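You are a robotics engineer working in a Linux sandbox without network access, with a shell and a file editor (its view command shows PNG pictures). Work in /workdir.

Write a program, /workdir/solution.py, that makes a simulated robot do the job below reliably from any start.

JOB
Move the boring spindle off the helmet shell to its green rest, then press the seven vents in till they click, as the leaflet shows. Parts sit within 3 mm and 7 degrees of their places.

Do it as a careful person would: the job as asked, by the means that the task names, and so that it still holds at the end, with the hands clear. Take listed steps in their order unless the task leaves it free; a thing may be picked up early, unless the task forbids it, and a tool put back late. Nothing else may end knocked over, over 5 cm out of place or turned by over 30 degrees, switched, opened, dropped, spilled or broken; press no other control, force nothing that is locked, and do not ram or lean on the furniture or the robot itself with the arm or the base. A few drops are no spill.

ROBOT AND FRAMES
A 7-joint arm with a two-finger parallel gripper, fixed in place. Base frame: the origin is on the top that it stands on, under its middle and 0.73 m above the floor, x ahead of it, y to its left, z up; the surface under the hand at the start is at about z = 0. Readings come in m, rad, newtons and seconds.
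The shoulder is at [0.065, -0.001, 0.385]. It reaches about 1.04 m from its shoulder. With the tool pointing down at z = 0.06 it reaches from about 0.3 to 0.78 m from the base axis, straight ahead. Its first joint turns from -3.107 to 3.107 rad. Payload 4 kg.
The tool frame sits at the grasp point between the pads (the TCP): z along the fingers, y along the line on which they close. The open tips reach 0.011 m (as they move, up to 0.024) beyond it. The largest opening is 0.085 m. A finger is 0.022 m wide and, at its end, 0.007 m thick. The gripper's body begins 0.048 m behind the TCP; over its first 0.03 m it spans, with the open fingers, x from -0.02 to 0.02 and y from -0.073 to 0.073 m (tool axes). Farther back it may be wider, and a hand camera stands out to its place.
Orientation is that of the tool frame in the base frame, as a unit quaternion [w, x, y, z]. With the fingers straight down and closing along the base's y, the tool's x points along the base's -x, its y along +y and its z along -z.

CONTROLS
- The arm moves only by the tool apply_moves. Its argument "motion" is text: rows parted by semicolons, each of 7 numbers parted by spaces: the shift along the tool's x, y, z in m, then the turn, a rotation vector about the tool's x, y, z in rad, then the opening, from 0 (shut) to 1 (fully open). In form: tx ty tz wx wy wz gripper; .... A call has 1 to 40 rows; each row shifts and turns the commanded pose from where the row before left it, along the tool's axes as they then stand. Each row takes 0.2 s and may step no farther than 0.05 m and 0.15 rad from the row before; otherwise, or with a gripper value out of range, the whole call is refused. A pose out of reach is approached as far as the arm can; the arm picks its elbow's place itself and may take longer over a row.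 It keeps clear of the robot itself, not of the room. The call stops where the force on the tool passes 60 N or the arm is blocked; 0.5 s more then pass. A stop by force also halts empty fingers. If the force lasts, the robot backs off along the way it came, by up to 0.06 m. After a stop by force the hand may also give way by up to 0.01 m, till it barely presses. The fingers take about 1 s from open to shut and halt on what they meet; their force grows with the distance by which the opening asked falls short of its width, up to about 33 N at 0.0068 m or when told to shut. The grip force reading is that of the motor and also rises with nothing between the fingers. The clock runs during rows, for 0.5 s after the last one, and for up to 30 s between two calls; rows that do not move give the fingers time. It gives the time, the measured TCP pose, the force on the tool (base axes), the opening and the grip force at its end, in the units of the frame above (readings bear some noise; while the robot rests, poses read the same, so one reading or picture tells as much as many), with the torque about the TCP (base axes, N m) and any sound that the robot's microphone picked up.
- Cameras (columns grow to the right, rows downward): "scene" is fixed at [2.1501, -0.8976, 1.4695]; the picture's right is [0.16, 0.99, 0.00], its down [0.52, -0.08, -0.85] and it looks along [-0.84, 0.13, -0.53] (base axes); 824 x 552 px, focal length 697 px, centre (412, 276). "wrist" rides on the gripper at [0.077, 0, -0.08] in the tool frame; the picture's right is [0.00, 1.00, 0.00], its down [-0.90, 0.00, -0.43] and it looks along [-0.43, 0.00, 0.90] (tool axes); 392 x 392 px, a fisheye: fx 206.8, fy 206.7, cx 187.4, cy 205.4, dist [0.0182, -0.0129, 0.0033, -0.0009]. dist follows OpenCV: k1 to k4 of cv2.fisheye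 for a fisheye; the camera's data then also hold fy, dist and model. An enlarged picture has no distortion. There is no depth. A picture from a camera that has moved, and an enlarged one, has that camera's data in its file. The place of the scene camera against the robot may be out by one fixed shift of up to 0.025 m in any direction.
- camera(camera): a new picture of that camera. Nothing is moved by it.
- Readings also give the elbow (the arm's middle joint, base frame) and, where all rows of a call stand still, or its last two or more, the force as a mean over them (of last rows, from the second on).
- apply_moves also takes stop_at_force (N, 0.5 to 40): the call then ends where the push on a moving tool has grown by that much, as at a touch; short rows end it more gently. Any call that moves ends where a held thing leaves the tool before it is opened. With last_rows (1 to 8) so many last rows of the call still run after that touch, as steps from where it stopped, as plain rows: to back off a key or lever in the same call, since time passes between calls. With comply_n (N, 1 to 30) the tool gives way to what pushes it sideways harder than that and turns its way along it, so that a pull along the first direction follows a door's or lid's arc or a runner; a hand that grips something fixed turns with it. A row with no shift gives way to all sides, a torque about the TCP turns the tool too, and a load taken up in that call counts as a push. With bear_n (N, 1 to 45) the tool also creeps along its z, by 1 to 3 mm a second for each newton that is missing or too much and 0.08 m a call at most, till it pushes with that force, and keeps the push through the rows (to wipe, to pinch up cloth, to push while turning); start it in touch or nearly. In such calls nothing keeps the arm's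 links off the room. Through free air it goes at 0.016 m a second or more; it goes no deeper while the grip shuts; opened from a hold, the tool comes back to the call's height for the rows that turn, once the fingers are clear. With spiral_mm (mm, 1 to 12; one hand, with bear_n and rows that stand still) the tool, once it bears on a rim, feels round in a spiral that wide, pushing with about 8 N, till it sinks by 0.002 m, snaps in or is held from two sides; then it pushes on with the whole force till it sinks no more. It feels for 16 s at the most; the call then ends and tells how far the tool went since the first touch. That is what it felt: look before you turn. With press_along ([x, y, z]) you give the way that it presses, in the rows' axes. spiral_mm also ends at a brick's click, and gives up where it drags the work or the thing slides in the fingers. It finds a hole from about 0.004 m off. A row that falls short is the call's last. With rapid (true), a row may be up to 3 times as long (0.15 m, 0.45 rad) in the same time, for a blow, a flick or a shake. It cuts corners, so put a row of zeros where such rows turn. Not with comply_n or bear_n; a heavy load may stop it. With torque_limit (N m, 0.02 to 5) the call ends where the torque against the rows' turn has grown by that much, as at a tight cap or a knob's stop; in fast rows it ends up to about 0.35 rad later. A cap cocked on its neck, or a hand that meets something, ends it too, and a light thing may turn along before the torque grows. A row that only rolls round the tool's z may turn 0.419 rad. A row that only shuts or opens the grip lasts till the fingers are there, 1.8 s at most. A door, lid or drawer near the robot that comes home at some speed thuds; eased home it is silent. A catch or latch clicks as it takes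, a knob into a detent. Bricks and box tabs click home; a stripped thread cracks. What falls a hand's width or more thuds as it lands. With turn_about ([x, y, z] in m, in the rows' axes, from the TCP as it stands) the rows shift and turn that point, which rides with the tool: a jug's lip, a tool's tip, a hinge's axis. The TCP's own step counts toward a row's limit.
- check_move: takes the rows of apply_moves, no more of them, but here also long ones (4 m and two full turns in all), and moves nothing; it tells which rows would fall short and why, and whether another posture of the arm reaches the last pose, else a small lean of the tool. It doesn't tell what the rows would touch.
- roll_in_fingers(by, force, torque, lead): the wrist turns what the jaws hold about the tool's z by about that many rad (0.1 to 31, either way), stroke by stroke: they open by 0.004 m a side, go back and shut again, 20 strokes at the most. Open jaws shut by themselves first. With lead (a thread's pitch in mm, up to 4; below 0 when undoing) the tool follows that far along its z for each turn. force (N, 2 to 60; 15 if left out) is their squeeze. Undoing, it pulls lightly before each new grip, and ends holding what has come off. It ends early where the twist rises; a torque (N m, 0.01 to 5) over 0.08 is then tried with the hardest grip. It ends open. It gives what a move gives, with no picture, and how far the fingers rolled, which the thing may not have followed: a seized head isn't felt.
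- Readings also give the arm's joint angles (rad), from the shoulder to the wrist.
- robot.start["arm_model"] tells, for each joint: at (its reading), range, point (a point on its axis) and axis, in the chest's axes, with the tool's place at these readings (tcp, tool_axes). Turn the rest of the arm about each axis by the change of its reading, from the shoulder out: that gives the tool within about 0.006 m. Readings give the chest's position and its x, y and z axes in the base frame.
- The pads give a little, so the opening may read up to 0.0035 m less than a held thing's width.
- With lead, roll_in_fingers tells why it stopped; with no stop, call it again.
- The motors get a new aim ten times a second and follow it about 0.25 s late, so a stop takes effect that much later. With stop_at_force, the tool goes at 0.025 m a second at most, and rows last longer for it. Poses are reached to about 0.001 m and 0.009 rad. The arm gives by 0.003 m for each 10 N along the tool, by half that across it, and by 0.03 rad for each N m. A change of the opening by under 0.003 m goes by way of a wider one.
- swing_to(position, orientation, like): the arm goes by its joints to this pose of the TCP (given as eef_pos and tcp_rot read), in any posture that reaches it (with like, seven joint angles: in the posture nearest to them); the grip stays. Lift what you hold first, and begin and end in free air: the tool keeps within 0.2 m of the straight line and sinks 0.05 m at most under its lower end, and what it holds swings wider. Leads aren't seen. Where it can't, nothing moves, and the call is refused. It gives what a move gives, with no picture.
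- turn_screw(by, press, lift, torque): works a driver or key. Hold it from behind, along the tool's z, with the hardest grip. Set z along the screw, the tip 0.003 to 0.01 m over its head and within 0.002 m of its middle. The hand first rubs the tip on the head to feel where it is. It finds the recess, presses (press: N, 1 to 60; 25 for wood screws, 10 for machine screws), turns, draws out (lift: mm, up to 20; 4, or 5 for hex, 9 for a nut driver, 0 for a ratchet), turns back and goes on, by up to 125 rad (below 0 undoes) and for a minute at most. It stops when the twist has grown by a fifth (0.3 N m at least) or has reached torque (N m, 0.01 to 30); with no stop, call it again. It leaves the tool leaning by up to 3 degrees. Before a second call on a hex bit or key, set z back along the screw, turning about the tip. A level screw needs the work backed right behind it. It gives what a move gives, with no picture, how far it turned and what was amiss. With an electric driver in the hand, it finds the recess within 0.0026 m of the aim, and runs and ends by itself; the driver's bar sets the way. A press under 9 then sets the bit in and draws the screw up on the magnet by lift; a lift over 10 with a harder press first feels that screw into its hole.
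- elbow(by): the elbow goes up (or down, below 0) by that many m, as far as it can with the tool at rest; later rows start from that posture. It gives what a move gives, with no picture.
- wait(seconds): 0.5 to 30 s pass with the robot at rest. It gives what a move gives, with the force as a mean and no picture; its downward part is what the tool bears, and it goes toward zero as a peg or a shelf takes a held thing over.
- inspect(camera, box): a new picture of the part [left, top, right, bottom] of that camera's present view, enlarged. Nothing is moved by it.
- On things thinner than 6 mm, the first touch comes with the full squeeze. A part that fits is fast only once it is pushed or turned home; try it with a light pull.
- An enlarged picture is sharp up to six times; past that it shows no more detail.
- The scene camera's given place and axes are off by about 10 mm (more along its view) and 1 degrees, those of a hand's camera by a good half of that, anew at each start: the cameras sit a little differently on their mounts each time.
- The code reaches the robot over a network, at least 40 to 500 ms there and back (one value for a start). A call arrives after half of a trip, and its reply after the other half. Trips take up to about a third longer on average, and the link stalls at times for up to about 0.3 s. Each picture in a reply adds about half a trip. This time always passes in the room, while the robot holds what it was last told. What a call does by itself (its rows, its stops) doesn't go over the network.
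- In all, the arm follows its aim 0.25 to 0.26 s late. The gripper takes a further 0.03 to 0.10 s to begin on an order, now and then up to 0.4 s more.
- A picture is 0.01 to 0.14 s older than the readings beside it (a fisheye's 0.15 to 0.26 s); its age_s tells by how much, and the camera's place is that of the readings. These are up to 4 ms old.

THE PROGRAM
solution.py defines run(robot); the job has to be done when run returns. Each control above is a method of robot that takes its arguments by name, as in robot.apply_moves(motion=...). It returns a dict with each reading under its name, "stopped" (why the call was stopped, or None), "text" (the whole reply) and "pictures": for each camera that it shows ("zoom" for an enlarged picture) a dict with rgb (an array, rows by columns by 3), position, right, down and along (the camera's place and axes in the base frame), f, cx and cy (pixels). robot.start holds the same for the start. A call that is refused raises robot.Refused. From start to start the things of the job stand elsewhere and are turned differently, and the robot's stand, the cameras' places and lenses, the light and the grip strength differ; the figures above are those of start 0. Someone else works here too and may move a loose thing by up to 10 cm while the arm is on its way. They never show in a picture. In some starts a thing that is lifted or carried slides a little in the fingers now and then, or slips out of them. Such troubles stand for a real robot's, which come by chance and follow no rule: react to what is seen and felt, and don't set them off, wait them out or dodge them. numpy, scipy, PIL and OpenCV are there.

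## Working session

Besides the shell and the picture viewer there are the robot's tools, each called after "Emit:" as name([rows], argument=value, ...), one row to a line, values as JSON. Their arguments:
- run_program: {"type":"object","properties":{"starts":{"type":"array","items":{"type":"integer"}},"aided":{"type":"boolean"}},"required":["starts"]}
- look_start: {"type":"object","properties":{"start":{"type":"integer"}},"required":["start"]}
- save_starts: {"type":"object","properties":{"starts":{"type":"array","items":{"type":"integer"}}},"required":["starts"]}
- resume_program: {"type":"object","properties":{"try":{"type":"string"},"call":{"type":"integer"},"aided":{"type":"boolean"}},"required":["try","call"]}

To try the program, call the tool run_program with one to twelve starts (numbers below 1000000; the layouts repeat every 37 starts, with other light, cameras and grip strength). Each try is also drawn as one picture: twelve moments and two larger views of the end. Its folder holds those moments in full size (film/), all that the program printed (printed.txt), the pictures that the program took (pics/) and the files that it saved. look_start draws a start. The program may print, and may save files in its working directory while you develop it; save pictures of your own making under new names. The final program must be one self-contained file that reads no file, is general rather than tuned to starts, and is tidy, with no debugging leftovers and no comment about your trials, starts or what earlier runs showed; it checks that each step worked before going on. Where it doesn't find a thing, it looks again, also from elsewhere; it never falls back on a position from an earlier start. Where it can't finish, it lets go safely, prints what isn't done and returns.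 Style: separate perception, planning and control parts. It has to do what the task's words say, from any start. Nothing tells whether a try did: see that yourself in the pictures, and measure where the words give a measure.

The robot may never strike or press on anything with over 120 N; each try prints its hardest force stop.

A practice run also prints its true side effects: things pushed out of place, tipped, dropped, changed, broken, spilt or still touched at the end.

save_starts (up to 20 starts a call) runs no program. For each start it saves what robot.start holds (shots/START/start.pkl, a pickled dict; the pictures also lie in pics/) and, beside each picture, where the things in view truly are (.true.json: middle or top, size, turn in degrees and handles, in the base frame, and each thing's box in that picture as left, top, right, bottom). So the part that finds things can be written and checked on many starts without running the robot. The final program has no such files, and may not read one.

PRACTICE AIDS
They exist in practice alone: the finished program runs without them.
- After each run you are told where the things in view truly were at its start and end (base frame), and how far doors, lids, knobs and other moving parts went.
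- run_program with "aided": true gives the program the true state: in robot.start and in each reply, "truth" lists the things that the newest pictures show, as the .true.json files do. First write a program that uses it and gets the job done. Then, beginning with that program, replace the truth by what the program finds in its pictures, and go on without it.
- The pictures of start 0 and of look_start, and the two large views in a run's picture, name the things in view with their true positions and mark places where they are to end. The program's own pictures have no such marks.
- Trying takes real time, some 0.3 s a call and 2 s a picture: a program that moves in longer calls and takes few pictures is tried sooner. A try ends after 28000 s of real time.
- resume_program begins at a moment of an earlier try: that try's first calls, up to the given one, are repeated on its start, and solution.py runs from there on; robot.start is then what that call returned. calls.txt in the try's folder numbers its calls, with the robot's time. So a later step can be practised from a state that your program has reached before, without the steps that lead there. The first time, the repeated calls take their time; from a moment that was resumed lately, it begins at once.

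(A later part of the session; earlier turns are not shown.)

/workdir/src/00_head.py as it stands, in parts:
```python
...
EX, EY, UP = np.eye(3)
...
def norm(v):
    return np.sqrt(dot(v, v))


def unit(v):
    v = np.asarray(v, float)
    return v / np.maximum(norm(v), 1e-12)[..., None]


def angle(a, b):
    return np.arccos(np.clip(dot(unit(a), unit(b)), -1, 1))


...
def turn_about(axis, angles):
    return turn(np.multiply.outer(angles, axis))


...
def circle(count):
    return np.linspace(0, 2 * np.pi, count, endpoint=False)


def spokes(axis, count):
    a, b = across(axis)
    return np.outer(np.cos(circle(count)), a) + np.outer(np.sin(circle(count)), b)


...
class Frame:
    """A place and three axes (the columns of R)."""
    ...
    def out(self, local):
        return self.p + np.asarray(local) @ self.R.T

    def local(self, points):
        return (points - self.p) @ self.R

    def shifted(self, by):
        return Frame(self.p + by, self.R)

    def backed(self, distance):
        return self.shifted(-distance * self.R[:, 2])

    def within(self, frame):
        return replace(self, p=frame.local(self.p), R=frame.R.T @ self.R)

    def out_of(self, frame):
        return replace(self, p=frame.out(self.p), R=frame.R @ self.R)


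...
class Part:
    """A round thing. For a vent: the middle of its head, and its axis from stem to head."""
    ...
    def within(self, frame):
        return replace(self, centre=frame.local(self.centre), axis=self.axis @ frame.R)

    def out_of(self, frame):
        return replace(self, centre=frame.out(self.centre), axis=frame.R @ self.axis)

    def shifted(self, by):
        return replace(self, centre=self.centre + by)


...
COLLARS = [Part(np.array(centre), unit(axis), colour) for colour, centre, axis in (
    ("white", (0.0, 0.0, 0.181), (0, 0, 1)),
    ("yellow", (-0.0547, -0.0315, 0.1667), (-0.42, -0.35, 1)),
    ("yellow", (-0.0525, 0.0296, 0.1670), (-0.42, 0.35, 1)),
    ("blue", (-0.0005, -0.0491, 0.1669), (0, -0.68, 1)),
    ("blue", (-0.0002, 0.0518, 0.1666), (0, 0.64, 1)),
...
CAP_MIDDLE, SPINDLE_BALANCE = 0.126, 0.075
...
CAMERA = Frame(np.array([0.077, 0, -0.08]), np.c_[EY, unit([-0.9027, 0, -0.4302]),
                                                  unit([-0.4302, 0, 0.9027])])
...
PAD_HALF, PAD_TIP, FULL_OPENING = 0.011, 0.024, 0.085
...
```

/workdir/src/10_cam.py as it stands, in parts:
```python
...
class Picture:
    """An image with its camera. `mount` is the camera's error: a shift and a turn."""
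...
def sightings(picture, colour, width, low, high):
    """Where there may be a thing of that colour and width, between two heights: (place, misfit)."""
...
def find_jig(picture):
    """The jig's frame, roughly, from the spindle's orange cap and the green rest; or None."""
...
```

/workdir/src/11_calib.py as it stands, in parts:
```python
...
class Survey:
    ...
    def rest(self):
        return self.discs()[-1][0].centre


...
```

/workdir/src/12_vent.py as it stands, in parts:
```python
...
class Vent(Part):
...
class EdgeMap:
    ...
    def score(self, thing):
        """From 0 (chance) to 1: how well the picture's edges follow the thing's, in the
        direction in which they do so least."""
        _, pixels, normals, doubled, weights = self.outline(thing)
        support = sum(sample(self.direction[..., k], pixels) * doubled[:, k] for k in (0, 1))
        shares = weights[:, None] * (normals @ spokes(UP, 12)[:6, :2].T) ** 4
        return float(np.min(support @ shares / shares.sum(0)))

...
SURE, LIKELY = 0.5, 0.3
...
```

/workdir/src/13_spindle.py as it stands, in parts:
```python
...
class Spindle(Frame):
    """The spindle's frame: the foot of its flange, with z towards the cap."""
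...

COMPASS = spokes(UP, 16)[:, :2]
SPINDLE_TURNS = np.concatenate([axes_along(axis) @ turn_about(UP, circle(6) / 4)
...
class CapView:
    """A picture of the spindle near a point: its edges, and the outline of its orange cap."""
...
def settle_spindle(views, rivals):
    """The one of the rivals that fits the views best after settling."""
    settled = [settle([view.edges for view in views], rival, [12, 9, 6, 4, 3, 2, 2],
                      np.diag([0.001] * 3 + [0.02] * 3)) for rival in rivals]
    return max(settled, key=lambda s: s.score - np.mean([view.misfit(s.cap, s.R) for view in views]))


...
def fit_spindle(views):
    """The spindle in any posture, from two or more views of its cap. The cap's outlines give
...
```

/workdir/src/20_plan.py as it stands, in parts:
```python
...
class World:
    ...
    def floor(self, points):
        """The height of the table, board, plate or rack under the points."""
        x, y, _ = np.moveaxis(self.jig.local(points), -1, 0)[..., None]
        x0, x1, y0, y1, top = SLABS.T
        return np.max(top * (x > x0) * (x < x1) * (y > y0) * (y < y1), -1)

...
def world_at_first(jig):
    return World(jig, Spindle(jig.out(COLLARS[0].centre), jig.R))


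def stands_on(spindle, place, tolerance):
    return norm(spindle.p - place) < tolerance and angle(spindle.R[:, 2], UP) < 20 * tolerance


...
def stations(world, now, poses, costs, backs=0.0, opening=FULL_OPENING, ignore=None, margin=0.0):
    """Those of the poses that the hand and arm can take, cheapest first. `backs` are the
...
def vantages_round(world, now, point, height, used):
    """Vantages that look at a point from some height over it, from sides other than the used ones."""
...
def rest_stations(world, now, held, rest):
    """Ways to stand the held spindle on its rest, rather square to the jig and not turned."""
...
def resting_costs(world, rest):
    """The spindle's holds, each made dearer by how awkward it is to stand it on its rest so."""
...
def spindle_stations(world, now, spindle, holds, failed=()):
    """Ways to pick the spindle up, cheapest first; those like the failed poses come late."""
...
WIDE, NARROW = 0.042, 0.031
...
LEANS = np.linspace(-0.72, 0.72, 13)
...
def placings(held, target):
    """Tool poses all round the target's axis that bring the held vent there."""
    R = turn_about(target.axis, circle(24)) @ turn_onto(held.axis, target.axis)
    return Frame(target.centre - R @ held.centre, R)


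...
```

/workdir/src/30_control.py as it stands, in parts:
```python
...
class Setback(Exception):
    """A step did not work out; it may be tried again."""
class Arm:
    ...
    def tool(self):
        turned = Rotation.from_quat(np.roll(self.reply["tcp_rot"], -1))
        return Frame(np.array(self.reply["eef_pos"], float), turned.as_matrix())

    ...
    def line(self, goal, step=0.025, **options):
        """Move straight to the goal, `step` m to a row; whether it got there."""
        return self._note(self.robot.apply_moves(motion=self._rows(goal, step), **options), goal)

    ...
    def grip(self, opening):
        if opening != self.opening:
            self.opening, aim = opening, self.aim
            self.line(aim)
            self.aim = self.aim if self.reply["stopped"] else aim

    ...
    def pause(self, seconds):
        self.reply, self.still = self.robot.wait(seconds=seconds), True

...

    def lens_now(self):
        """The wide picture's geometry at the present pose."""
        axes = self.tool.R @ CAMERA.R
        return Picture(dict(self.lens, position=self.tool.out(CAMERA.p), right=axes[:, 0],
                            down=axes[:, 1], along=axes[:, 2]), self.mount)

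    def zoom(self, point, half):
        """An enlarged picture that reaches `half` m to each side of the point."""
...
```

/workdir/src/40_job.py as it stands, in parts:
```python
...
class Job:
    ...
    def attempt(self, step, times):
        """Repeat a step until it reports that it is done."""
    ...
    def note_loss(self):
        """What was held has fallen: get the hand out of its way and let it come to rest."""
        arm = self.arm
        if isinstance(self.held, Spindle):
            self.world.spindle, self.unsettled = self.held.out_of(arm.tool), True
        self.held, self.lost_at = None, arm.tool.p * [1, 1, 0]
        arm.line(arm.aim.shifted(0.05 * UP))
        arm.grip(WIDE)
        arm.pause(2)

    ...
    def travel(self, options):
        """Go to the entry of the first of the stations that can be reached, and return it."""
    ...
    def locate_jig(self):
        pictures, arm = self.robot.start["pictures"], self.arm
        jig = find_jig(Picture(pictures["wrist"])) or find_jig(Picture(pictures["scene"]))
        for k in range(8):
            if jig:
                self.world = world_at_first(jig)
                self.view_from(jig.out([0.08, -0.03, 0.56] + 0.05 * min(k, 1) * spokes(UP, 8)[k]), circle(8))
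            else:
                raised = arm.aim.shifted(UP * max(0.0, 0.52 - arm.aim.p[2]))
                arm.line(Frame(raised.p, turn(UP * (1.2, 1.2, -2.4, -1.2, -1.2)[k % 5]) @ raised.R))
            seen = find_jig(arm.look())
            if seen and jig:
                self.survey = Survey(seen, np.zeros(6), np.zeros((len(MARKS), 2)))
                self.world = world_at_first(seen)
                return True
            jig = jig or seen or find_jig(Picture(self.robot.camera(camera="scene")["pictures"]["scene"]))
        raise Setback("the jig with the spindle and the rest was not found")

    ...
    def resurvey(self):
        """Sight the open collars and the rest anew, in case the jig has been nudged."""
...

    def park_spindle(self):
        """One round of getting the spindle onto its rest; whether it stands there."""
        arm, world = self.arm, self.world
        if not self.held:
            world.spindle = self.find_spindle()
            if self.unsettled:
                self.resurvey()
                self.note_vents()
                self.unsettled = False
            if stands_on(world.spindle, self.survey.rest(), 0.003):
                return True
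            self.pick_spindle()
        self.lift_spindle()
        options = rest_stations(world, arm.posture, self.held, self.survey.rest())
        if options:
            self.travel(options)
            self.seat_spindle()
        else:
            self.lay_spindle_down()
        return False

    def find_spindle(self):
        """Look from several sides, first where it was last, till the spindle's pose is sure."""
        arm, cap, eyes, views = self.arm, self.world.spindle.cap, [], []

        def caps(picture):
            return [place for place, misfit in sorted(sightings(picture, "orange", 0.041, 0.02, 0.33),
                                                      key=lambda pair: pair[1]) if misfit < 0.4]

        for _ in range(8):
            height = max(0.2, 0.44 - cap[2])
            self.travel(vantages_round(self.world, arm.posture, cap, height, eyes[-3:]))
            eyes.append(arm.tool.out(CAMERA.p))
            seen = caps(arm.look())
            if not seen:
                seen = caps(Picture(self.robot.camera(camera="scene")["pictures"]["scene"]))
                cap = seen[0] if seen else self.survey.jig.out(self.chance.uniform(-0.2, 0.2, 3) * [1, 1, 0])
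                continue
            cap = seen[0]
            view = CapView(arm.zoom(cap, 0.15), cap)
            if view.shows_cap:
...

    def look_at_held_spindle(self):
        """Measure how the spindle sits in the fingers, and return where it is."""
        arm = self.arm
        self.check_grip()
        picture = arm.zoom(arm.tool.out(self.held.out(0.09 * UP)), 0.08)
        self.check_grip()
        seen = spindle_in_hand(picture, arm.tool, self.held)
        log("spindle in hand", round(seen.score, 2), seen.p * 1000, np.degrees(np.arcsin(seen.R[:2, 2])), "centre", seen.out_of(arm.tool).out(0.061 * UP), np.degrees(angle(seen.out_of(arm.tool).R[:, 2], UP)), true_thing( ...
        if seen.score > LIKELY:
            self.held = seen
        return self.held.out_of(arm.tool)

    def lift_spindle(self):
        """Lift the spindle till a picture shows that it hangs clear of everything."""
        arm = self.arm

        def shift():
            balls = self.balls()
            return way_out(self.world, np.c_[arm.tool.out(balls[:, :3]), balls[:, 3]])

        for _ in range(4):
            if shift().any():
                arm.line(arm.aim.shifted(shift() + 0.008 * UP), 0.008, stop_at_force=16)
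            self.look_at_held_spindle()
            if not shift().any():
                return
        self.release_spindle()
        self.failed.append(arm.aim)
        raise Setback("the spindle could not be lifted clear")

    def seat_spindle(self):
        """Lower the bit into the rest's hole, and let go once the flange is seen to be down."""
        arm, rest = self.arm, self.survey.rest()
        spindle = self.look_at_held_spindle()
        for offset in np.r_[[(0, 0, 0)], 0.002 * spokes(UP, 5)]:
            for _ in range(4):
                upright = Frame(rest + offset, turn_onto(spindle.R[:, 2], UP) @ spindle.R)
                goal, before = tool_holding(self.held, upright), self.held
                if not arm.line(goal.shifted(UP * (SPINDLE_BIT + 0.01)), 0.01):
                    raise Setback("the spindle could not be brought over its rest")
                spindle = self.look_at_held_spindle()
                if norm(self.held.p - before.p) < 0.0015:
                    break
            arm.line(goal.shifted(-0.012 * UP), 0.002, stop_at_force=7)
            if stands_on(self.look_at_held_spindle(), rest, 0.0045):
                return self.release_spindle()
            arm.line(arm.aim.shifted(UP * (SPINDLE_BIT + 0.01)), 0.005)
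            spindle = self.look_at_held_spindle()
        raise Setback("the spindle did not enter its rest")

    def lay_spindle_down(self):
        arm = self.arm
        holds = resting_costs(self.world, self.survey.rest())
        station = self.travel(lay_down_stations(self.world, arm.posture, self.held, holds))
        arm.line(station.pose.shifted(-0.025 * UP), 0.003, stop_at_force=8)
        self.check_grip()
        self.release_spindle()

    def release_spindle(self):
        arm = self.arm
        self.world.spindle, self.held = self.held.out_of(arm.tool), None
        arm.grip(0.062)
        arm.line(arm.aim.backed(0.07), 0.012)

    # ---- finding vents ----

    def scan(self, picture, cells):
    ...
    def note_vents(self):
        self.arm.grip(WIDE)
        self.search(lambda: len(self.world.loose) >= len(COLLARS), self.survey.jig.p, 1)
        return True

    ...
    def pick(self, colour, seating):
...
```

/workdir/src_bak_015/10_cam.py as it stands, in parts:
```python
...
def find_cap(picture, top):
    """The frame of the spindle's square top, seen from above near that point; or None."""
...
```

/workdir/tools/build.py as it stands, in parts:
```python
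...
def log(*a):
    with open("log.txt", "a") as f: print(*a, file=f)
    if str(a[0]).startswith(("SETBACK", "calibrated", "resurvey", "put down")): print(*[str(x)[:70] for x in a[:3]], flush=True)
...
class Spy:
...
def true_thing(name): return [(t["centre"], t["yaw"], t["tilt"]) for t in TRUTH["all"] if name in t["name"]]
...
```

View /workdir/view/a.png

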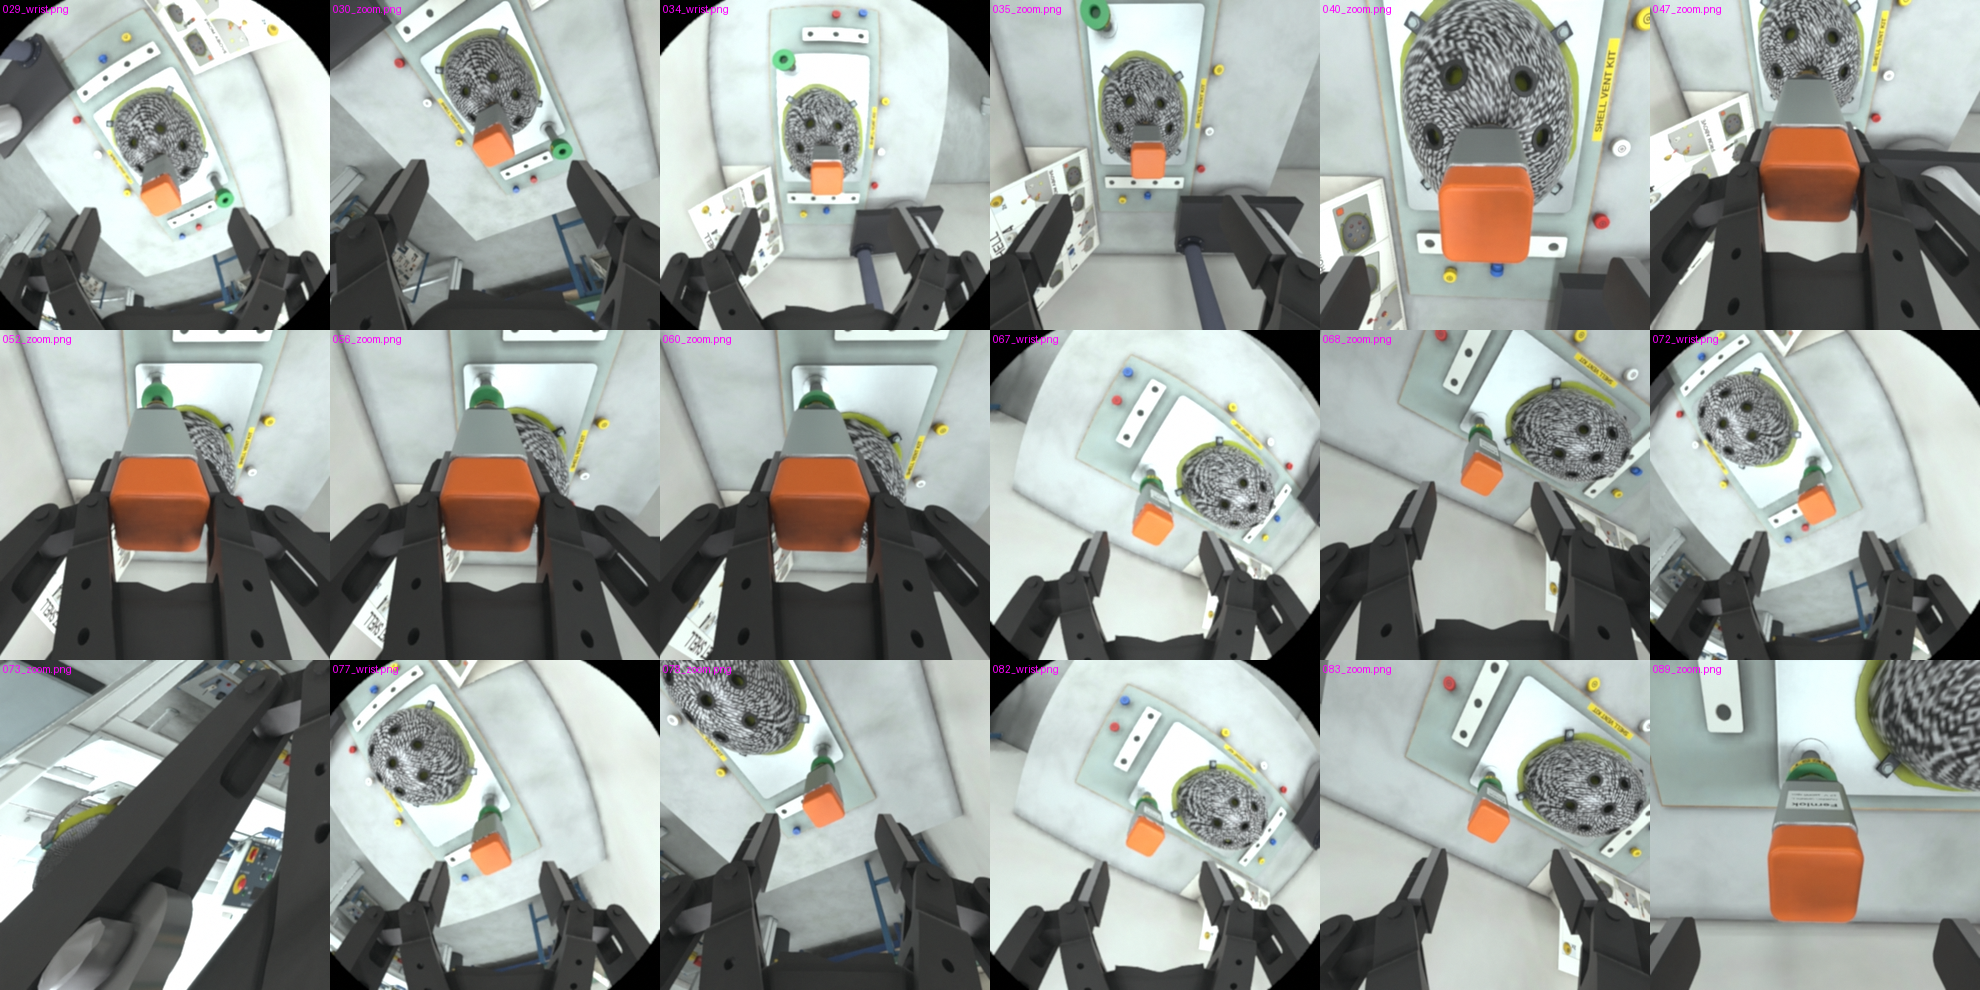

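```bash
cd /workdir && python - <<'E'
p='src/40_job.py'; s=open(p).read()
a=s.index('    def park_spindle'); b=s.index('    def look_at_held_spindle')
s=s[:a]+'''    def park_spindle(self):
        """One round of getting the spindle onto its rest; whether it stands there."""
        arm, world = self.arm, self.world
        if not self.held:
            if not world.spindle.score:
                world.spindle = self.find_spindle()
            if self.unsettled:
                self.resurvey()
                self.note_vents()
                self.unsettled = False
            if stands_on(world.spindle, self.survey.rest()):
                return True
            self.pick_spindle()
        self.lift_spindle()
        options = rest_stations(world, arm.posture, self.held, self.survey.rest())
        if options:
            self.travel(options)
            self.seat_spindle()
        else:
            self.lay_spindle_down()
        return False

    def find_spindle(self):
        """Look from several sides, first where it was last, till the spindle's pose is sure."""
        arm, cap, eyes, views = self.arm, self.world.spindle.cap, [], []
        for _ in range(8):
            height = max(0.2, 0.44 - cap[2])
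            self.travel(vantages_round(self.world, arm.posture, cap, height, eyes[-3:]))
            eyes.append(arm.tool.out(CAMERA.p))
            seen = find_cap(arm.look(), cap, self.survey.jig)
            if seen is None:
                seen = find_cap(arm.overview(), cap, self.survey.jig)
                anywhere = self.survey.jig.out([*self.chance.uniform(-0.2, 0.2, 2), 0])
                cap = anywhere if seen is None else seen
                continue
            cap = seen
            view = CapView(arm.zoom(cap, 0.15), cap)
            if view.shows_cap:
                views.append(view)
            for count in range(min(len(views), 3), 1, -1):
                spindle = fit_spindle(views[-count:])
                log("spindle", round(spindle.score, 2), spindle.out(0.061 * UP), np.degrees(angle(spindle.R[:, 2], UP)), spindle.R[:, 2], true_thing("spindle"))  #dbg
                if spindle.score > SURE:
                    return spindle
        raise Setback("the spindle was not found")

    def confirm_spindle(self):
        """Check in a picture from close by that the spindle is where it is thought to be."""
        spindle = self.world.spindle
        seen = settle_spindle([CapView(self.arm.zoom(spindle.centre, 0.09), spindle.centre)], [spindle])
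        log("confirm spindle", seen.score, seen.cap - spindle.cap, np.degrees(angle(seen.R[:, 2], spindle.R[:, 2])))  #dbg
        if not (seen.score > LIKELY and norm(seen.cap - spindle.cap) < 0.006):
            self.world.spindle = replace(spindle, score=0)
            raise Setback("the spindle has moved")

    def pick_spindle(self):
        arm, world, spindle = self.arm, self.world, self.world.spindle
        holds = resting_costs(world, self.survey.rest())
        station = self.travel(spindle_stations(world, arm.posture, spindle, holds, self.failed))
        arm.grip(station.opening)
        log("pick spindle", station.cost, spindle.within(station.pose).p, spindle.within(station.pose).R[:, 2], station.opening)  #dbg
        self.confirm_spindle()
        if arm.line(station.pose, stop_at_force=6):
            arm.grip(0)
        if not (arm.holding and 0.034 < arm.width < 0.049):
            self.failed.append(station.pose)
            world.spindle = replace(spindle, score=0)
            arm.grip(station.opening)
            arm.line(station.entry)
            raise Setback("the grip on the spindle failed")
        self.held, world.spindle = spindle.within(station.pose), None

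'''+s[b:]
s=s.replace("if stands_on(self.look_at_held_spindle(), rest, 0.0045):","if stands_on(self.look_at_held_spindle(), rest):")
s=s.replace('''        arm.line(arm.aim.backed(0.07), 0.012)

''','''        arm.line(arm.aim.backed(0.07), 0.012)
        self.confirm_spindle()

''')
s=s.replace('''        self.release_spindle()
        self.failed.append(arm.aim)
''','''        self.failed.append(arm.aim)
        self.release_spindle()
''')
s=s.replace("self.world.spindle, self.unsettled = self.held.out_of(arm.tool), True","self.world.spindle, self.unsettled = replace(self.held.out_of(arm.tool), score=0), True")
s=s.replace('''find_jig(Picture(self.robot.camera(camera="scene")["pictures"]["scene"]))''','find_jig(arm.overview())')
open(p,'w').write(s)
p='src/30_control.py'; s=open(p).read()
s=s.replace('''    def lens_now(self):''','''    def overview(self):
        return Picture(self.robot.camera(camera="scene")["pictures"]["scene"])

    def lens_now(self):''')
open(p,'w').write(s)
p='src/20_plan.py'; s=open(p).read()
s=s.replace("Spindle(jig.out(COLLARS[0].centre), jig.R))","Spindle(jig.out(COLLARS[0].centre), jig.R, score=1))")
s=s.replace('''def stands_on(spindle, place, tolerance):
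    return norm(spindle.p - place) < tolerance and angle(spindle.R[:, 2], UP) < 20 * tolerance
''','''def stands_on(spindle, place):
    """Whether the spindle stands upright with its flange down on that place."""
    miss = spindle.centre - place - SPINDLE_BALANCE * UP
    return norm(miss[:2]) < 0.006 and abs(miss[2]) < 0.004 and angle(spindle.R[:, 2], UP) < 0.11
''')
open(p,'w').write(s)
p='src/13_spindle.py'; s=open(p).read()
s=s.replace('''COMPASS = spokes(UP, 16)''','''def find_cap(picture, near, jig):
    """The likeliest place on the table, rather near the given one, of the orange cap; or None."""
    found = [(misfit + 2 * norm(place - near), place)
             for place, misfit in sightings(picture, "orange", 0.041, 0.02, 0.33)
             if misfit < 0.4 and np.all(np.abs(jig.local(place)[:2]) < (0.6, 0.4))
             and angle(place - picture.camera.p, picture.camera.R[:, 2]) < 0.8]
    return min(found, key=lambda pair: pair[0])[1] if found else None


COMPASS = spokes(UP, 16)''')
open(p,'w').write(s)
p='src/12_vent.py'; s=open(p).read()
s=s.replace("        return float(np.min(support @ shares / shares.sum(0)))","        return float(np.min(support @ shares / (shares.sum(0) + 1e-9)))")
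open(p,'w').write(s)
E
mkdir -p exp; cat > exp/drops.py <<'E'

def run(robot):
    job = Job(Spy(robot)); arm = job.arm
    job.attempt(job.locate_jig, 2); job.attempt(job.calibrate_camera, 3)
    J, world = job.survey.jig, job.world
    rng = np.random.default_rng(int(abs(robot.start["eef_pos"][0]) * 1e5))
    def vents(reply): return [(t["name"].split()[0], np.array(t["centre"]), t["tilt"]) for t in reply["truth"] if t["name"].endswith(" vent")]
    def look():
        a = vents(robot.camera(camera="scene"))
        return a + [v for v in vents(robot.camera(camera="wrist")) if all(norm(v[1] - w[1]) > 0.005 for w in a)]
    known = vents(robot.start)
    known += [v for v in look() if all(norm(v[1] - w[1]) > 0.005 for w in known)]
    tests = [("flat", h, m) for h, m in ((0.015, 0), (0.015, 1), (0.03, 1), (0.06, 0), (0.06, 1), (0.12, 0), (0.2, 0))] + [("dome", 0, 0)] * 7
    for kind, h, moving in tests:
        try:
            ok = [v for v in known if -0.05 < v[1][2] < 0.05 and 0.3 < norm(v[1][:2]) < 0.75]
            if not ok: break
            v = min(ok, key=lambda v: 0.01 * v[2] + rng.random() * 0.8)
            world.loose = [Vent(w[1] + 0.0045 * UP, UP, w[0]) for w in known if w[1][2] > -0.05]
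            for w in world.loose:
                if norm(w.centre - v[1]) > 0.01: w.colour = "x"
            job.failed = []
            job.held = None
            job.search = lambda *a: None
            job.pick(v[0], np.zeros(len(LEANS)))
            known = [w for w in known if w is not v]
            if kind == "flat":
                spots = J.out(np.array([(0.2, -0.06, 0), (0.35, 0.1, 0), (0.1, 0.24, 0), (0.25, 0.24, 0), (-0.31, 0, 0), (0.1, -0.21, 0)]))
                spots = spots[(norm(spots[:, :2]) < 0.7) & (norm(spots[:, :2]) > 0.33)]
                if h > 0.05 and len(spots) > 1: spots = spots[J.local(spots)[:, 1] > -0.2]
                at = spots[rng.integers(len(spots))]
                at = at + UP * (world.floor(at) + 0.016 + h)
                R = turn_about(UP, circle(12)) @ arm.aim.R
                options = stations(world, arm.posture, Frame(at - R @ job.held.centre, R), np.zeros(12), 0.0, 0.03, margin=0.003)
            else:
                seat = job.survey.seat(int(rng.integers(1, 7)))
                at = seat.centre + seat.axis * rng.choice([0.013, 0.013, 0.035])
                poses = placings(job.held, Part(at, seat.axis))
                options = stations(world, arm.posture, poses, np.zeros(24), 0.0, 0.03, margin=0.003)
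            job.travel(options)
            if moving:
                way = arm.aim.R.T @ unit(np.cross(UP, at)) * rng.choice([-1, 1]) * 0.025
                row = lambda w, g: " ".join(f"{x:.5f}" for x in w) + f" 0 0 0 {g}"
                robot.apply_moves(motion=";".join([row(-way, 0)] * 2))
                r = robot.apply_moves(motion=";".join([row(way, 0)] + [row(way, 0.6)] * 3))
                arm.reply = r; arm.aim = arm.tool; arm.opening = 0.6 * FULL_OPENING
            else:
                arm.grip(0.05)
            held, job.held = job.held, None
            axis = arm.tool.R @ held.axis
            arm.line(arm.aim.shifted(0.08 * UP)); arm.pause(4)
            new = [w for w in look() if w[0] == v[0] and all(norm(w[1] - k[1]) > 0.005 for k in known)]
            known += new[:1]
            print("DROP", kind, h, moving, J.local(at).round(3), "axis z", round(axis[2], 2), "->", [(J.local(w[1]).round(3), w[2], round(norm((w[1] - at)[:2]), 3)) for w in new], flush=True)
        except (Setback, robot.Refused) as e:
            print("skip", kind, h, str(e)[:40])
            if job.held and not arm.holding: print("slipped at", J.local(arm.tool.p).round(3))
            arm.grip(WIDE); job.held = None; arm.line(arm.aim.shifted(0.08 * UP)); arm.pause(3)
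            known = look()
E
python tools/build.py exp/drops.py
```

```text
2104 lines
```

Emit:
run_program(starts=[8,10,21,23,14,1,9,15], aided=true)

```text
start 8: the program ran to its end; ended at 498 s after 291 calls; force stops 0; side effects: vent4 on the floor; vent6 on the floor; picture: runs/017_start8/film.png
truly, at the start (base frame, m): boring spindle middle [0.453, 0.01, 0.242], turned -45.0 degrees; red vent middle [0.18, 0.082, 0.021], turned -72.0 degrees; blue vent middle [0.756, -0.18, 0.021], turned 81.0 degrees; yellow vent middle [0.254, 0.241, 0.021], turned -76.0 degrees; yellow vent middle [0.687, -0.3, 0.021], turned 90.0 degrees; blue vent middle [0.406, 0.235, 0.021], turned -58.0 degrees; red vent middle [0.393, -0.218, 0.011], turned 89.0 degrees; white vent middle [0.307, 0.262, 0.021], turned 20.0 degrees
truly, at the end (base frame, m): boring spindle middle [0.453, 0.01, 0.242], turned -45.0 degrees; red vent middle [0.18, 0.082, 0.021], turned -72.0 degrees; blue vent middle [0.756, -0.18, 0.021], turned 81.0 degrees; yellow vent middle [0.545, -0.246, 0.021], turned 66.0 degrees; blue vent middle [0.198, -0.997, -0.719], turned -49.0 degrees; red vent middle [0.553, -0.173, 0.032], turned -166.0 degrees; helmet shell jig middle [0.478, -0.014, 0.095], turned -45.0 degrees; shell vent kit board middle [0.462, -0.005, 0.011], turned -45.0 degrees
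calibrated [0.452  0.0097 0.    ] -44.950582052172244
skip flat 0.015 the grip on the vent failed
DROP flat 0.015 1 [ 0.1   -0.21   0.031] axis z 1.0 -> [(array([ 0.093, -0.189,  0.011]), 0, np.float64(0.022))]
DROP flat 0.03 1 [ 0.1   -0.21   0.046] axis z 1.0 -> [(array([ 0.115, -0.206,  0.012]), 90, np.float64(0.016))]
DROP flat 0.06 0 [ 0.2   -0.06   0.096] axis z 1.0 -> [(array([ 0.199, -0.061,  0.032]), 0, np.float64(0.001))]
DROP flat 0.06 1 [ 0.2   -0.06   0.096] axis z 1.0 -> [(array([ 0.347, -0.195,  0.011]), 61, np.float64(0.199))]
DROP flat 0.12 0 [ 0.2   -0.06   0.156] axis z -1.0 -> [(array([ 0.201, -0.058,  0.032]), 180, np.float64(0.002))]
DROP flat 0.2 0 [ 0.2   -0.06   0.236] axis z 1.0 -> [(array([ 0.246, -0.115,  0.021]), 180, np.float64(0.071))]
DROP dome 0 0 [-0.001 -0.06   0.183] axis z 0.82 -> [(array([ 0.531, -0.892, -0.719]), 180, np.float64(0.988))]
skip dome 0 the vent has been moved
DROP dome 0 0 [-0.001 -0.072  0.201] axis z 0.83 -> [(array([-0.135, -0.227, -0.719]), 180, np.float64(0.205))]
DROP dome 0 0 [ 0.064 -0.042  0.203] axis z 0.86 -> [(array([ 0.087, -0.152,  0.022]), 90, np.float64(0.112))]
skip dome 0 there was no free way to go
DROP dome 0 0 [-0.     0.074  0.202] axis z 0.84 -> [(array([0.006, 0.177, 0.011]), 180, np.float64(0.103))]
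skip dome 0 there was no free way to go

start 10: the program ran to its end; ended at 408 s after 241 calls; force stops 0; side effects: none; picture: runs/017_start10/film.png
truly, at the start (base frame, m): boring spindle middle [0.488, -0.026, 0.242], turned -45.0 degrees; red vent middle [0.205, 0.033, 0.021], turned -64.0 degrees; blue vent middle [0.665, -0.218, 0.022], turned -10.0 degrees; yellow vent middle [0.267, 0.18, 0.021], turned 94.0 degrees; yellow vent middle [0.738, -0.291, 0.021], turned -93.0 degrees; blue vent middle [0.636, 0.149, 0.011], turned -37.0 degrees; red vent middle [0.465, -0.295, 0.011], turned 7.0 degrees; white vent middle [0.326, -0.094, 0.021], turned 92.0 degrees
truly, at the end (base frame, m): boring spindle middle [0.488, -0.026, 0.242], turned -45.0 degrees; blue vent middle [0.359, -0.269, 0.011], turned -102.0 degrees; yellow vent middle [0.639, -0.193, 0.032], turned -66.0 degrees; yellow vent middle [0.738, -0.291, 0.021], turned -93.0 degrees; blue vent middle [0.636, 0.149, 0.011], turned -37.0 degrees; red vent middle [0.441, 0.19, 0.021], turned -128.0 degrees; white vent middle [0.431, 0.264, 0.017], turned -128.0 degrees; shell vent leaflet middle [0.449, 0.392, 0.133], turned -45.0 degrees; helmet shell jig middle [0.513, -0.049, 0.095], turned -45.0 degrees; shell vent kit board middle [0.497, -0.04, 0.011], turned -45.0 degrees
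calibrated [ 0.4879 -0.0251  0.    ] -44.98721799124349
DROP flat 0.015 0 [ 0.1   -0.21   0.031] axis z 0.98 -> [(array([ 0.081, -0.264,  0.011]), 180, np.float64(0.057))]
DROP flat 0.015 1 [-0.31  -0.     0.041] axis z 1.0 -> [(array([-0.281, -0.002,  0.021]), 0, np.float64(0.029))]
DROP flat 0.03 1 [ 0.1   -0.21   0.046] axis z 1.0 -> [(array([ 0.152, -0.2  ,  0.011]), 61, np.float64(0.053))]
DROP flat 0.06 0 [ 0.2   -0.06   0.096] axis z 1.0 -> [(array([ 0.195, -0.083,  0.033]), 90, np.float64(0.024))]
skip flat 0.06 what was held slipped out of the fingers
slipped at [ 0.211 -0.063  0.119]
skip flat 0.12 the vent has been moved
DROP flat 0.2 0 [ 0.2   -0.06   0.236] axis z 0.02 -> [(array([ 0.202, -0.037,  0.032]), 0, np.float64(0.023))]
DROP dome 0 0 [-0.068  0.042  0.203] axis z 0.88 -> [(array([-0.184,  0.119,  0.021]), 180, np.float64(0.139))]
DROP dome 0 0 [ 0.064 -0.042  0.203] axis z 0.86 -> [(array([ 0.24 , -0.214,  0.011]), 0, np.float64(0.246))]
DROP dome 0 0 [-0.068  0.042  0.203] axis z 0.88 -> [(array([-0.245,  0.164,  0.017]), 64, np.float64(0.215))]
skip dome 0 the vent has been moved
skip dome 0 the vent has been moved
skip dome 0 the vent has been moved
skip dome 0 the vent has been moved

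start 21: the program ran to its end; ended at 298 s after 192 calls; force stops 0; side effects: none; picture: runs/017_start21/film.png
truly, at the start (base frame, m): boring spindle middle [0.413, 0.327, 0.242], turned 0.0 degrees; red vent middle [0.428, 0.166, 0.021], turned -4.0 degrees; blue vent middle [0.497, 0.172, 0.021], turned 174.0 degrees; yellow vent middle [0.285, 0.165, 0.021], turned 9.0 degrees; yellow vent middle [0.638, 0.17, 0.021], turned -112.0 degrees; blue vent middle [0.152, 0.237, 0.021], turned -14.0 degrees; red vent middle [0.75, 0.352, 0.021], turned 173.0 degrees; white vent middle [0.358, 0.104, 0.011], turned -8.0 degrees
truly, at the end (base frame, m): boring spindle middle [0.413, 0.327, 0.242], turned 0.0 degrees; red vent middle [0.437, 0.577, 0.011], turned 39.0 degrees; blue vent middle [0.599, 0.447, 0.033], turned -40.0 degrees; yellow vent middle [0.528, 0.075, 0.012], turned 19.0 degrees; yellow vent middle [0.574, 0.358, 0.032], turned 43.0 degrees; blue vent middle [0.152, 0.237, 0.021], turned -14.0 degrees; red vent middle [0.75, 0.352, 0.021], turned 173.0 degrees; white vent middle [0.358, 0.104, 0.011], turned -8.0 degrees; helmet shell jig middle [0.448, 0.328, 0.095], turned 0.0 degrees; shell vent kit board middle [0.43, 0.323, 0.011], turned 0.0 degrees
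calibrated [0.4124 0.3275 0.    ] 0.02622149253990651
DROP flat 0.015 0 [ 0.2   -0.06   0.051] axis z 1.0 -> [(array([ 0.2  , -0.061,  0.032]), 0, np.float64(0.001))]
skip flat 0.015 there was no free way to go
DROP flat 0.03 1 [ 0.1   -0.21   0.046] axis z 1.0 -> [(array([ 0.115, -0.253,  0.012]), 90, np.float64(0.045))]
DROP flat 0.06 0 [ 0.2   -0.06   0.096] axis z 1.0 -> [(array([ 0.201, -0.061,  0.032]), 0, np.float64(0.001))]
DROP flat 0.06 1 [ 0.2   -0.06   0.096] axis z 1.0 -> [(array([0.162, 0.03 , 0.032]), 0, np.float64(0.098))]
DROP flat 0.12 0 [-0.31   0.     0.146] axis z 1.0 -> [(array([-0.31 ,  0.001,  0.021]), 0, np.float64(0.001))]
skip flat 0.2 no yellow vent was found where it can be
DROP dome 0 0 [-0.     0.062  0.183] axis z 0.84 -> [(array([0.025, 0.249, 0.011]), 180, np.float64(0.189))]
skip dome 0 no yellow vent was found where it can be
skip dome 0 no yellow vent was found where it can be
skip dome 0 no yellow vent was found where it can be
skip dome 0 no yellow vent was found where it can be
DROP dome 0 0 [0.07  0.042 0.204] axis z 0.87 -> [(array([0.187, 0.119, 0.033]), 90, np.float64(0.14))]
skip dome 0 no yellow vent was found where it can be

start 23: the program ran to its end; ended at 370 s after 206 calls; force stops 0; side effects: none; picture: runs/017_start23/film.png
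truly, at the start (base frame, m): boring spindle middle [0.417, 0.045, 0.242], turned -45.0 degrees; red vent middle [0.207, -0.059, 0.011], turned -117.0 degrees; blue vent middle [0.298, -0.114, 0.012], turned 106.0 degrees; yellow vent middle [0.616, 0.089, 0.011], turned -73.0 degrees; yellow vent middle [0.651, -0.206, 0.021], turned 45.0 degrees; blue vent middle [0.544, 0.217, 0.011], turned 144.0 degrees; red vent middle [0.687, -0.184, 0.021], turned -6.0 degrees; white vent middle [0.255, 0.302, 0.021], turned 177.0 degrees; helmet shell jig middle [0.442, 0.022, 0.095], turned -45.0 degrees
truly, at the end (base frame, m): boring spindle middle [0.417, 0.045, 0.242], turned -45.0 degrees; red vent middle [0.207, -0.059, 0.011], turned -117.0 degrees; blue vent middle [0.502, -0.121, 0.032], turned 130.0 degrees; yellow vent middle [0.404, -0.203, 0.011], turned 95.0 degrees; yellow vent middle [0.747, -0.298, 0.012], turned -99.0 degrees; blue vent middle [0.544, 0.217, 0.011], turned 144.0 degrees; red vent middle [0.762, 0.152, 0.011], turned 54.0 degrees; white vent middle [0.485, -0.08, 0.033], turned 101.0 degrees
calibrated [0.4176 0.0452 0.    ] -44.959389228919235
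skip flat 0.015 the grip on the vent failed
DROP flat 0.015 1 [ 0.1   -0.21   0.031] axis z 1.0 -> [(array([ 0.101, -0.185,  0.012]), 90, np.float64(0.026))]
DROP flat 0.03 1 [ 0.2   -0.06   0.066] axis z 1.0 -> [(array([ 0.181, -0.062,  0.033]), 90, np.float64(0.019))]
DROP flat 0.06 0 [0.1   0.24  0.076] axis z 1.0 -> [(array([0.168, 0.319, 0.011]), 0, np.float64(0.104))]
DROP flat 0.06 1 [-0.31  -0.     0.086] axis z 1.0 -> [(array([-0.329, -0.002,  0.021]), 0, np.float64(0.019))]
DROP flat 0.12 0 [ 0.2   -0.06   0.156] axis z 1.0 -> [(array([ 0.476, -0.01 ,  0.012]), 90, np.float64(0.28))]
DROP flat 0.2 0 [ 0.2   -0.06   0.236] axis z -0.02 -> [(array([ 0.205, -0.059,  0.033]), 90, np.float64(0.005))]
skip dome 0 there was no free way to go
skip dome 0 no white vent was found where it can be 
skip dome 0 there was no free way to go
skip dome 0 no white vent was found where it can be 
skip dome 0 no white vent was found where it can be 
skip dome 0 no white vent was found where it can be 
skip dome 0 no white vent was found where it can be

start 14: the program ran to its end; ended at 509 s after 283 calls; force stops 0; side effects: vent0 on the floor; picture: runs/017_start14/film.png
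truly, at the start (base frame, m): boring spindle middle [0.277, 0.487, 0.242], turned -90.0 degrees; red vent middle [0.092, 0.667, 0.011], turned -130.0 degrees; blue vent middle [0.114, 0.296, 0.021], turned -37.0 degrees; yellow vent middle [0.394, 0.787, 0.021], turned 46.0 degrees; yellow vent middle [0.36, 0.121, 0.021], turned 164.0 degrees; blue vent middle [0.306, 0.68, 0.021], turned 91.0 degrees; red vent middle [0.387, 0.225, 0.021], turned -158.0 degrees; white vent middle [0.303, 0.806, 0.021], turned 82.0 degrees
truly, at the end (base frame, m): boring spindle middle [0.277, 0.487, 0.242], turned -90.0 degrees; red vent middle [0.108, 0.465, -0.719], turned -62.0 degrees; blue vent middle [0.449, 0.246, 0.011], turned 135.0 degrees; yellow vent middle [0.394, 0.787, 0.021], turned 46.0 degrees; blue vent middle [0.566, 0.217, 0.011], turned 67.0 degrees; red vent middle [0.135, 0.238, 0.022], turned 6.0 degrees; white vent middle [0.303, 0.806, 0.021], turned 82.0 degrees; helmet shell jig middle [0.278, 0.453, 0.095], turned -90.0 degrees; shell vent kit board middle [0.273, 0.47, 0.011], turned -90.0 degrees
calibrated [0.2767 0.488  0.    ] -89.94698658476455
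DROP flat 0.015 0 [0.25  0.24  0.031] axis z 1.0 -> [(array([0.252, 0.263, 0.012]), 90, np.float64(0.023))]
DROP flat 0.015 1 [ 0.2   -0.06   0.051] axis z 1.0 -> [(array([ 0.16 , -0.044,  0.032]), 180, np.float64(0.043))]
DROP flat 0.03 1 [0.35  0.1   0.056] axis z 1.0 -> [(array([0.328, 0.093, 0.021]), 0, np.float64(0.023))]
DROP flat 0.06 0 [0.25  0.24  0.076] axis z 1.0 -> [(array([0.242, 0.172, 0.011]), 180, np.float64(0.068))]
DROP flat 0.06 1 [0.35  0.1   0.086] axis z 1.0 -> [(array([0.365, 0.107, 0.021]), 0, np.float64(0.017))]
DROP flat 0.12 0 [0.1   0.24  0.136] axis z 1.0 -> [(array([0.076, 0.298, 0.012]), 90, np.float64(0.063))]
DROP flat 0.2 0 [ 0.2   -0.06   0.236] axis z 1.0 -> [(array([ 0.25 , -0.142,  0.022]), 90, np.float64(0.096))]
DROP dome 0 0 [-0.001 -0.06   0.183] axis z 0.83 -> [(array([ 0.007, -0.259,  0.011]), 61, np.float64(0.199))]
DROP dome 0 0 [-0.001 -0.06   0.183] axis z 0.83 -> [(array([ 0.023, -0.169, -0.719]), 180, np.float64(0.111))]
skip dome 0 there was no free way to go
skip dome 0 there was no free way to go
skip dome 0 there was no free way to go
skip dome 0 there was no free way to go
skip dome 0 there was no free way to go

start 1: the program ran to its end; ended at 300 s after 195 calls; force stops 0; side effects: none; picture: runs/017_start1/film.png
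truly, at the start (base frame, m): boring spindle middle [0.488, -0.026, 0.242], turned -45.0 degrees; red vent middle [0.363, -0.175, 0.011], turned -39.0 degrees; blue vent middle [0.794, -0.272, 0.021], turned -15.0 degrees; yellow vent middle [0.211, 0.143, 0.021], turned -61.0 degrees; yellow vent middle [0.442, -0.263, 0.012], turned -69.0 degrees; blue vent middle [0.258, 0.124, 0.021], turned 90.0 degrees; red vent middle [0.751, -0.245, 0.021], turned 26.0 degrees; white vent middle [0.2, 0.045, 0.021], turned -168.0 degrees
truly, at the end (base frame, m): boring spindle middle [0.488, -0.026, 0.242], turned -45.0 degrees; red vent middle [0.233, 0.15, 0.021], turned 136.0 degrees; blue vent middle [0.794, -0.272, 0.021], turned -15.0 degrees; yellow vent middle [0.208, 0.142, 0.021], turned -63.0 degrees; yellow vent middle [0.69, -0.173, 0.022], turned 83.0 degrees; blue vent middle [0.258, 0.124, 0.021], turned 90.0 degrees; red vent middle [0.751, -0.245, 0.021], turned 26.0 degrees; white vent middle [0.2, 0.045, 0.021], turned -168.0 degrees; helmet shell jig middle [0.513, -0.049, 0.095], turned -45.0 degrees; shell vent kit board middle [0.497, -0.04, 0.011], turned -45.0 degrees
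calibrated [ 0.4885 -0.0252  0.    ] -44.94300266189604
DROP flat 0.015 0 [ 0.1   -0.21   0.031] axis z 1.0 -> [(array([ 0.083, -0.222,  0.012]), 90, np.float64(0.02))]
DROP flat 0.015 1 [ 0.1   -0.21   0.031] axis z 0.01 -> [(array([ 0.103, -0.197,  0.012]), 90, np.float64(0.013))]
DROP flat 0.03 1 [ 0.1   -0.21   0.046] axis z 0.0 -> [(array([ 0.12 , -0.207,  0.012]), 90, np.float64(0.02))]
skip flat 0.06 the vent has been moved
DROP flat 0.06 1 [ 0.2   -0.06   0.096] axis z 0.02 -> [(array([0.247, 0.038, 0.022]), 90, np.float64(0.108))]
DROP flat 0.12 0 [-0.31   0.     0.146] axis z -0.01 -> [(array([-0.305, -0.057,  0.021]), 0, np.float64(0.057))]
skip flat 0.2 there was no free way to go
skip dome 0 there was no free way to go
skip dome 0 there was no free way to go
skip dome 0 there was no free way to go
skip dome 0 there was no free way to go
skip dome 0 there was no free way to go
skip dome 0 there was no free way to go
skip dome 0 there was no free way to go

start 9: the program ran to its end; ended at 424 s after 241 calls; force stops 0; side effects: vent1 on the floor; picture: runs/017_start9/film.png
truly, at the start (base frame, m): boring spindle middle [0.453, 0.01, 0.242], turned -45.0 degrees; red vent middle [0.163, 0.141, 0.021], turned -33.0 degrees; blue vent middle [0.372, -0.19, 0.011], turned 35.0 degrees; yellow vent middle [0.182, 0.075, 0.021], turned 121.0 degrees; yellow vent middle [0.548, -0.343, 0.011], turned 84.0 degrees; red vent middle [0.598, -0.327, 0.021], turned 41.0 degrees; white vent middle [0.282, 0.24, 0.021], turned -110.0 degrees
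truly, at the end (base frame, m): boring spindle middle [0.453, 0.01, 0.242], turned -45.0 degrees; red vent middle [0.163, 0.141, 0.021], turned -33.0 degrees; yellow vent middle [0.182, 0.075, 0.021], turned 121.0 degrees; yellow vent middle [0.517, -0.004, 0.173], turned -86.0 degrees; blue vent middle [0.281, 0.091, 0.022], turned 119.0 degrees; red vent middle [0.613, -0.185, 0.022], turned 50.0 degrees; white vent middle [0.632, -0.174, 0.022], turned 169.0 degrees; helmet shell jig middle [0.478, -0.014, 0.095], turned -45.0 degrees; shell vent kit board middle [0.462, -0.005, 0.011], turned -45.0 degrees
calibrated [0.4526 0.0099 0.    ] -44.98270410232482
DROP flat 0.015 0 [ 0.2   -0.06   0.051] axis z 1.0 -> [(array([ 0.199, -0.058,  0.032]), 0, np.float64(0.002))]
DROP flat 0.015 1 [ 0.2   -0.06   0.051] axis z 1.0 -> [(array([ 0.187, -0.038,  0.032]), 0, np.float64(0.026))]
DROP flat 0.03 1 [ 0.1   -0.21   0.046] axis z 1.0 -> [(array([ 0.087, -0.211,  0.012]), 90, np.float64(0.013))]
DROP flat 0.06 0 [ 0.2   -0.06   0.096] axis z 1.0 -> [(array([ 0.258, -0.006,  0.022]), 90, np.float64(0.079))]
DROP flat 0.06 1 [ 0.2   -0.06   0.096] axis z -0.01 -> [(array([ 0.2  , -0.07 ,  0.033]), 90, np.float64(0.01))]
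DROP flat 0.12 0 [ 0.2   -0.06   0.156] axis z 1.0 -> [(array([ 0.251, -0.107,  0.022]), 90, np.float64(0.069))]
DROP flat 0.2 0 [ 0.2   -0.06   0.236] axis z 1.0 -> [(array([ 0.251, -0.024,  0.022]), 90, np.float64(0.062))]
skip dome 0 there was no free way to go
skip dome 0 the vent has been moved
DROP dome 0 0 [0.062 0.036 0.184] axis z 0.87 -> [(array([0.055, 0.036, 0.173]), 34, np.float64(0.006))]
skip dome 0 there was no free way to go
DROP dome 0 0 [-0.07  -0.044  0.203] axis z 0.88 -> [(array([-0.179, -0.064,  0.022]), 90, np.float64(0.111))]
skip dome 0 the vent has been moved
skip dome 0 the vent has been moved

start 15: the program ran to its end; ended at 319 s after 197 calls; force stops 0; side effects: none; picture: runs/017_start15/film.png
truly, at the start (base frame, m): boring spindle middle [0.453, 0.01, 0.242], turned -45.0 degrees; red vent middle [0.276, -0.091, 0.011], turned 173.0 degrees; blue vent middle [0.603, -0.315, 0.021], turned -43.0 degrees; yellow vent middle [0.189, -0.014, 0.011], turned 105.0 degrees; yellow vent middle [0.493, -0.286, 0.011], turned -97.0 degrees; blue vent middle [0.382, 0.193, 0.022], turned 40.0 degrees; red vent middle [0.716, -0.26, 0.021], turned -122.0 degrees; white vent middle [0.18, 0.199, 0.021], turned 113.0 degrees; helmet shell jig middle [0.478, -0.014, 0.095], turned -45.0 degrees; shell vent kit board middle [0.462, -0.005, 0.011], turned -45.0 degrees
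truly, at the end (base frame, m): boring spindle middle [0.453, 0.01, 0.242], turned -45.0 degrees; red vent middle [0.276, -0.091, 0.011], turned 173.0 degrees; blue vent middle [0.633, -0.175, 0.022], turned 27.0 degrees; yellow vent middle [0.189, -0.014, 0.011], turned 105.0 degrees; yellow vent middle [0.452, -0.246, 0.011], turned -168.0 degrees; red vent middle [0.716, -0.26, 0.021], turned -122.0 degrees; white vent middle [0.18, 0.199, 0.021], turned 113.0 degrees; helmet shell jig middle [0.478, -0.014, 0.095], turned -45.0 degrees; shell vent kit board middle [0.462, -0.005, 0.011], turned -45.0 degrees
calibrated [0.4524 0.0099 0.    ] -44.74682656401116
DROP flat 0.015 0 [ 0.2   -0.06   0.051] axis z 1.0 -> [(array([ 0.2  , -0.059,  0.032]), 0, np.float64(0.001))]
skip flat 0.015 there was no free way to go
DROP flat 0.03 1 [ 0.2   -0.06   0.066] axis z 1.0 -> [(array([ 0.204, -0.07 ,  0.032]), 0, np.float64(0.011))]
DROP flat 0.06 0 [ 0.2   -0.06   0.096] axis z 1.0 -> [(array([ 0.199, -0.06 ,  0.032]), 0, np.float64(0.001))]
DROP flat 0.06 1 [ 0.2   -0.06   0.096] axis z 1.0 -> [(array([ 0.204, -0.069,  0.032]), 0, np.float64(0.01))]
DROP flat 0.12 0 [ 0.2   -0.06   0.156] axis z 1.0 -> [(array([ 0.199, -0.058,  0.032]), 0, np.float64(0.002))]
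DROP flat 0.2 0 [ 0.2   -0.06   0.236] axis z 1.0 -> [(array([ 0.258, -0.004,  0.022]), 64, np.float64(0.081))]
skip dome 0 there was no free way to go
skip dome 0 there was no free way to go
skip dome 0 there was no free way to go
skip dome 0 there was no free way to go
skip dome 0 there was no free way to go
skip dome 0 there was no free way to go
skip dome 0 there was no free way to go
```

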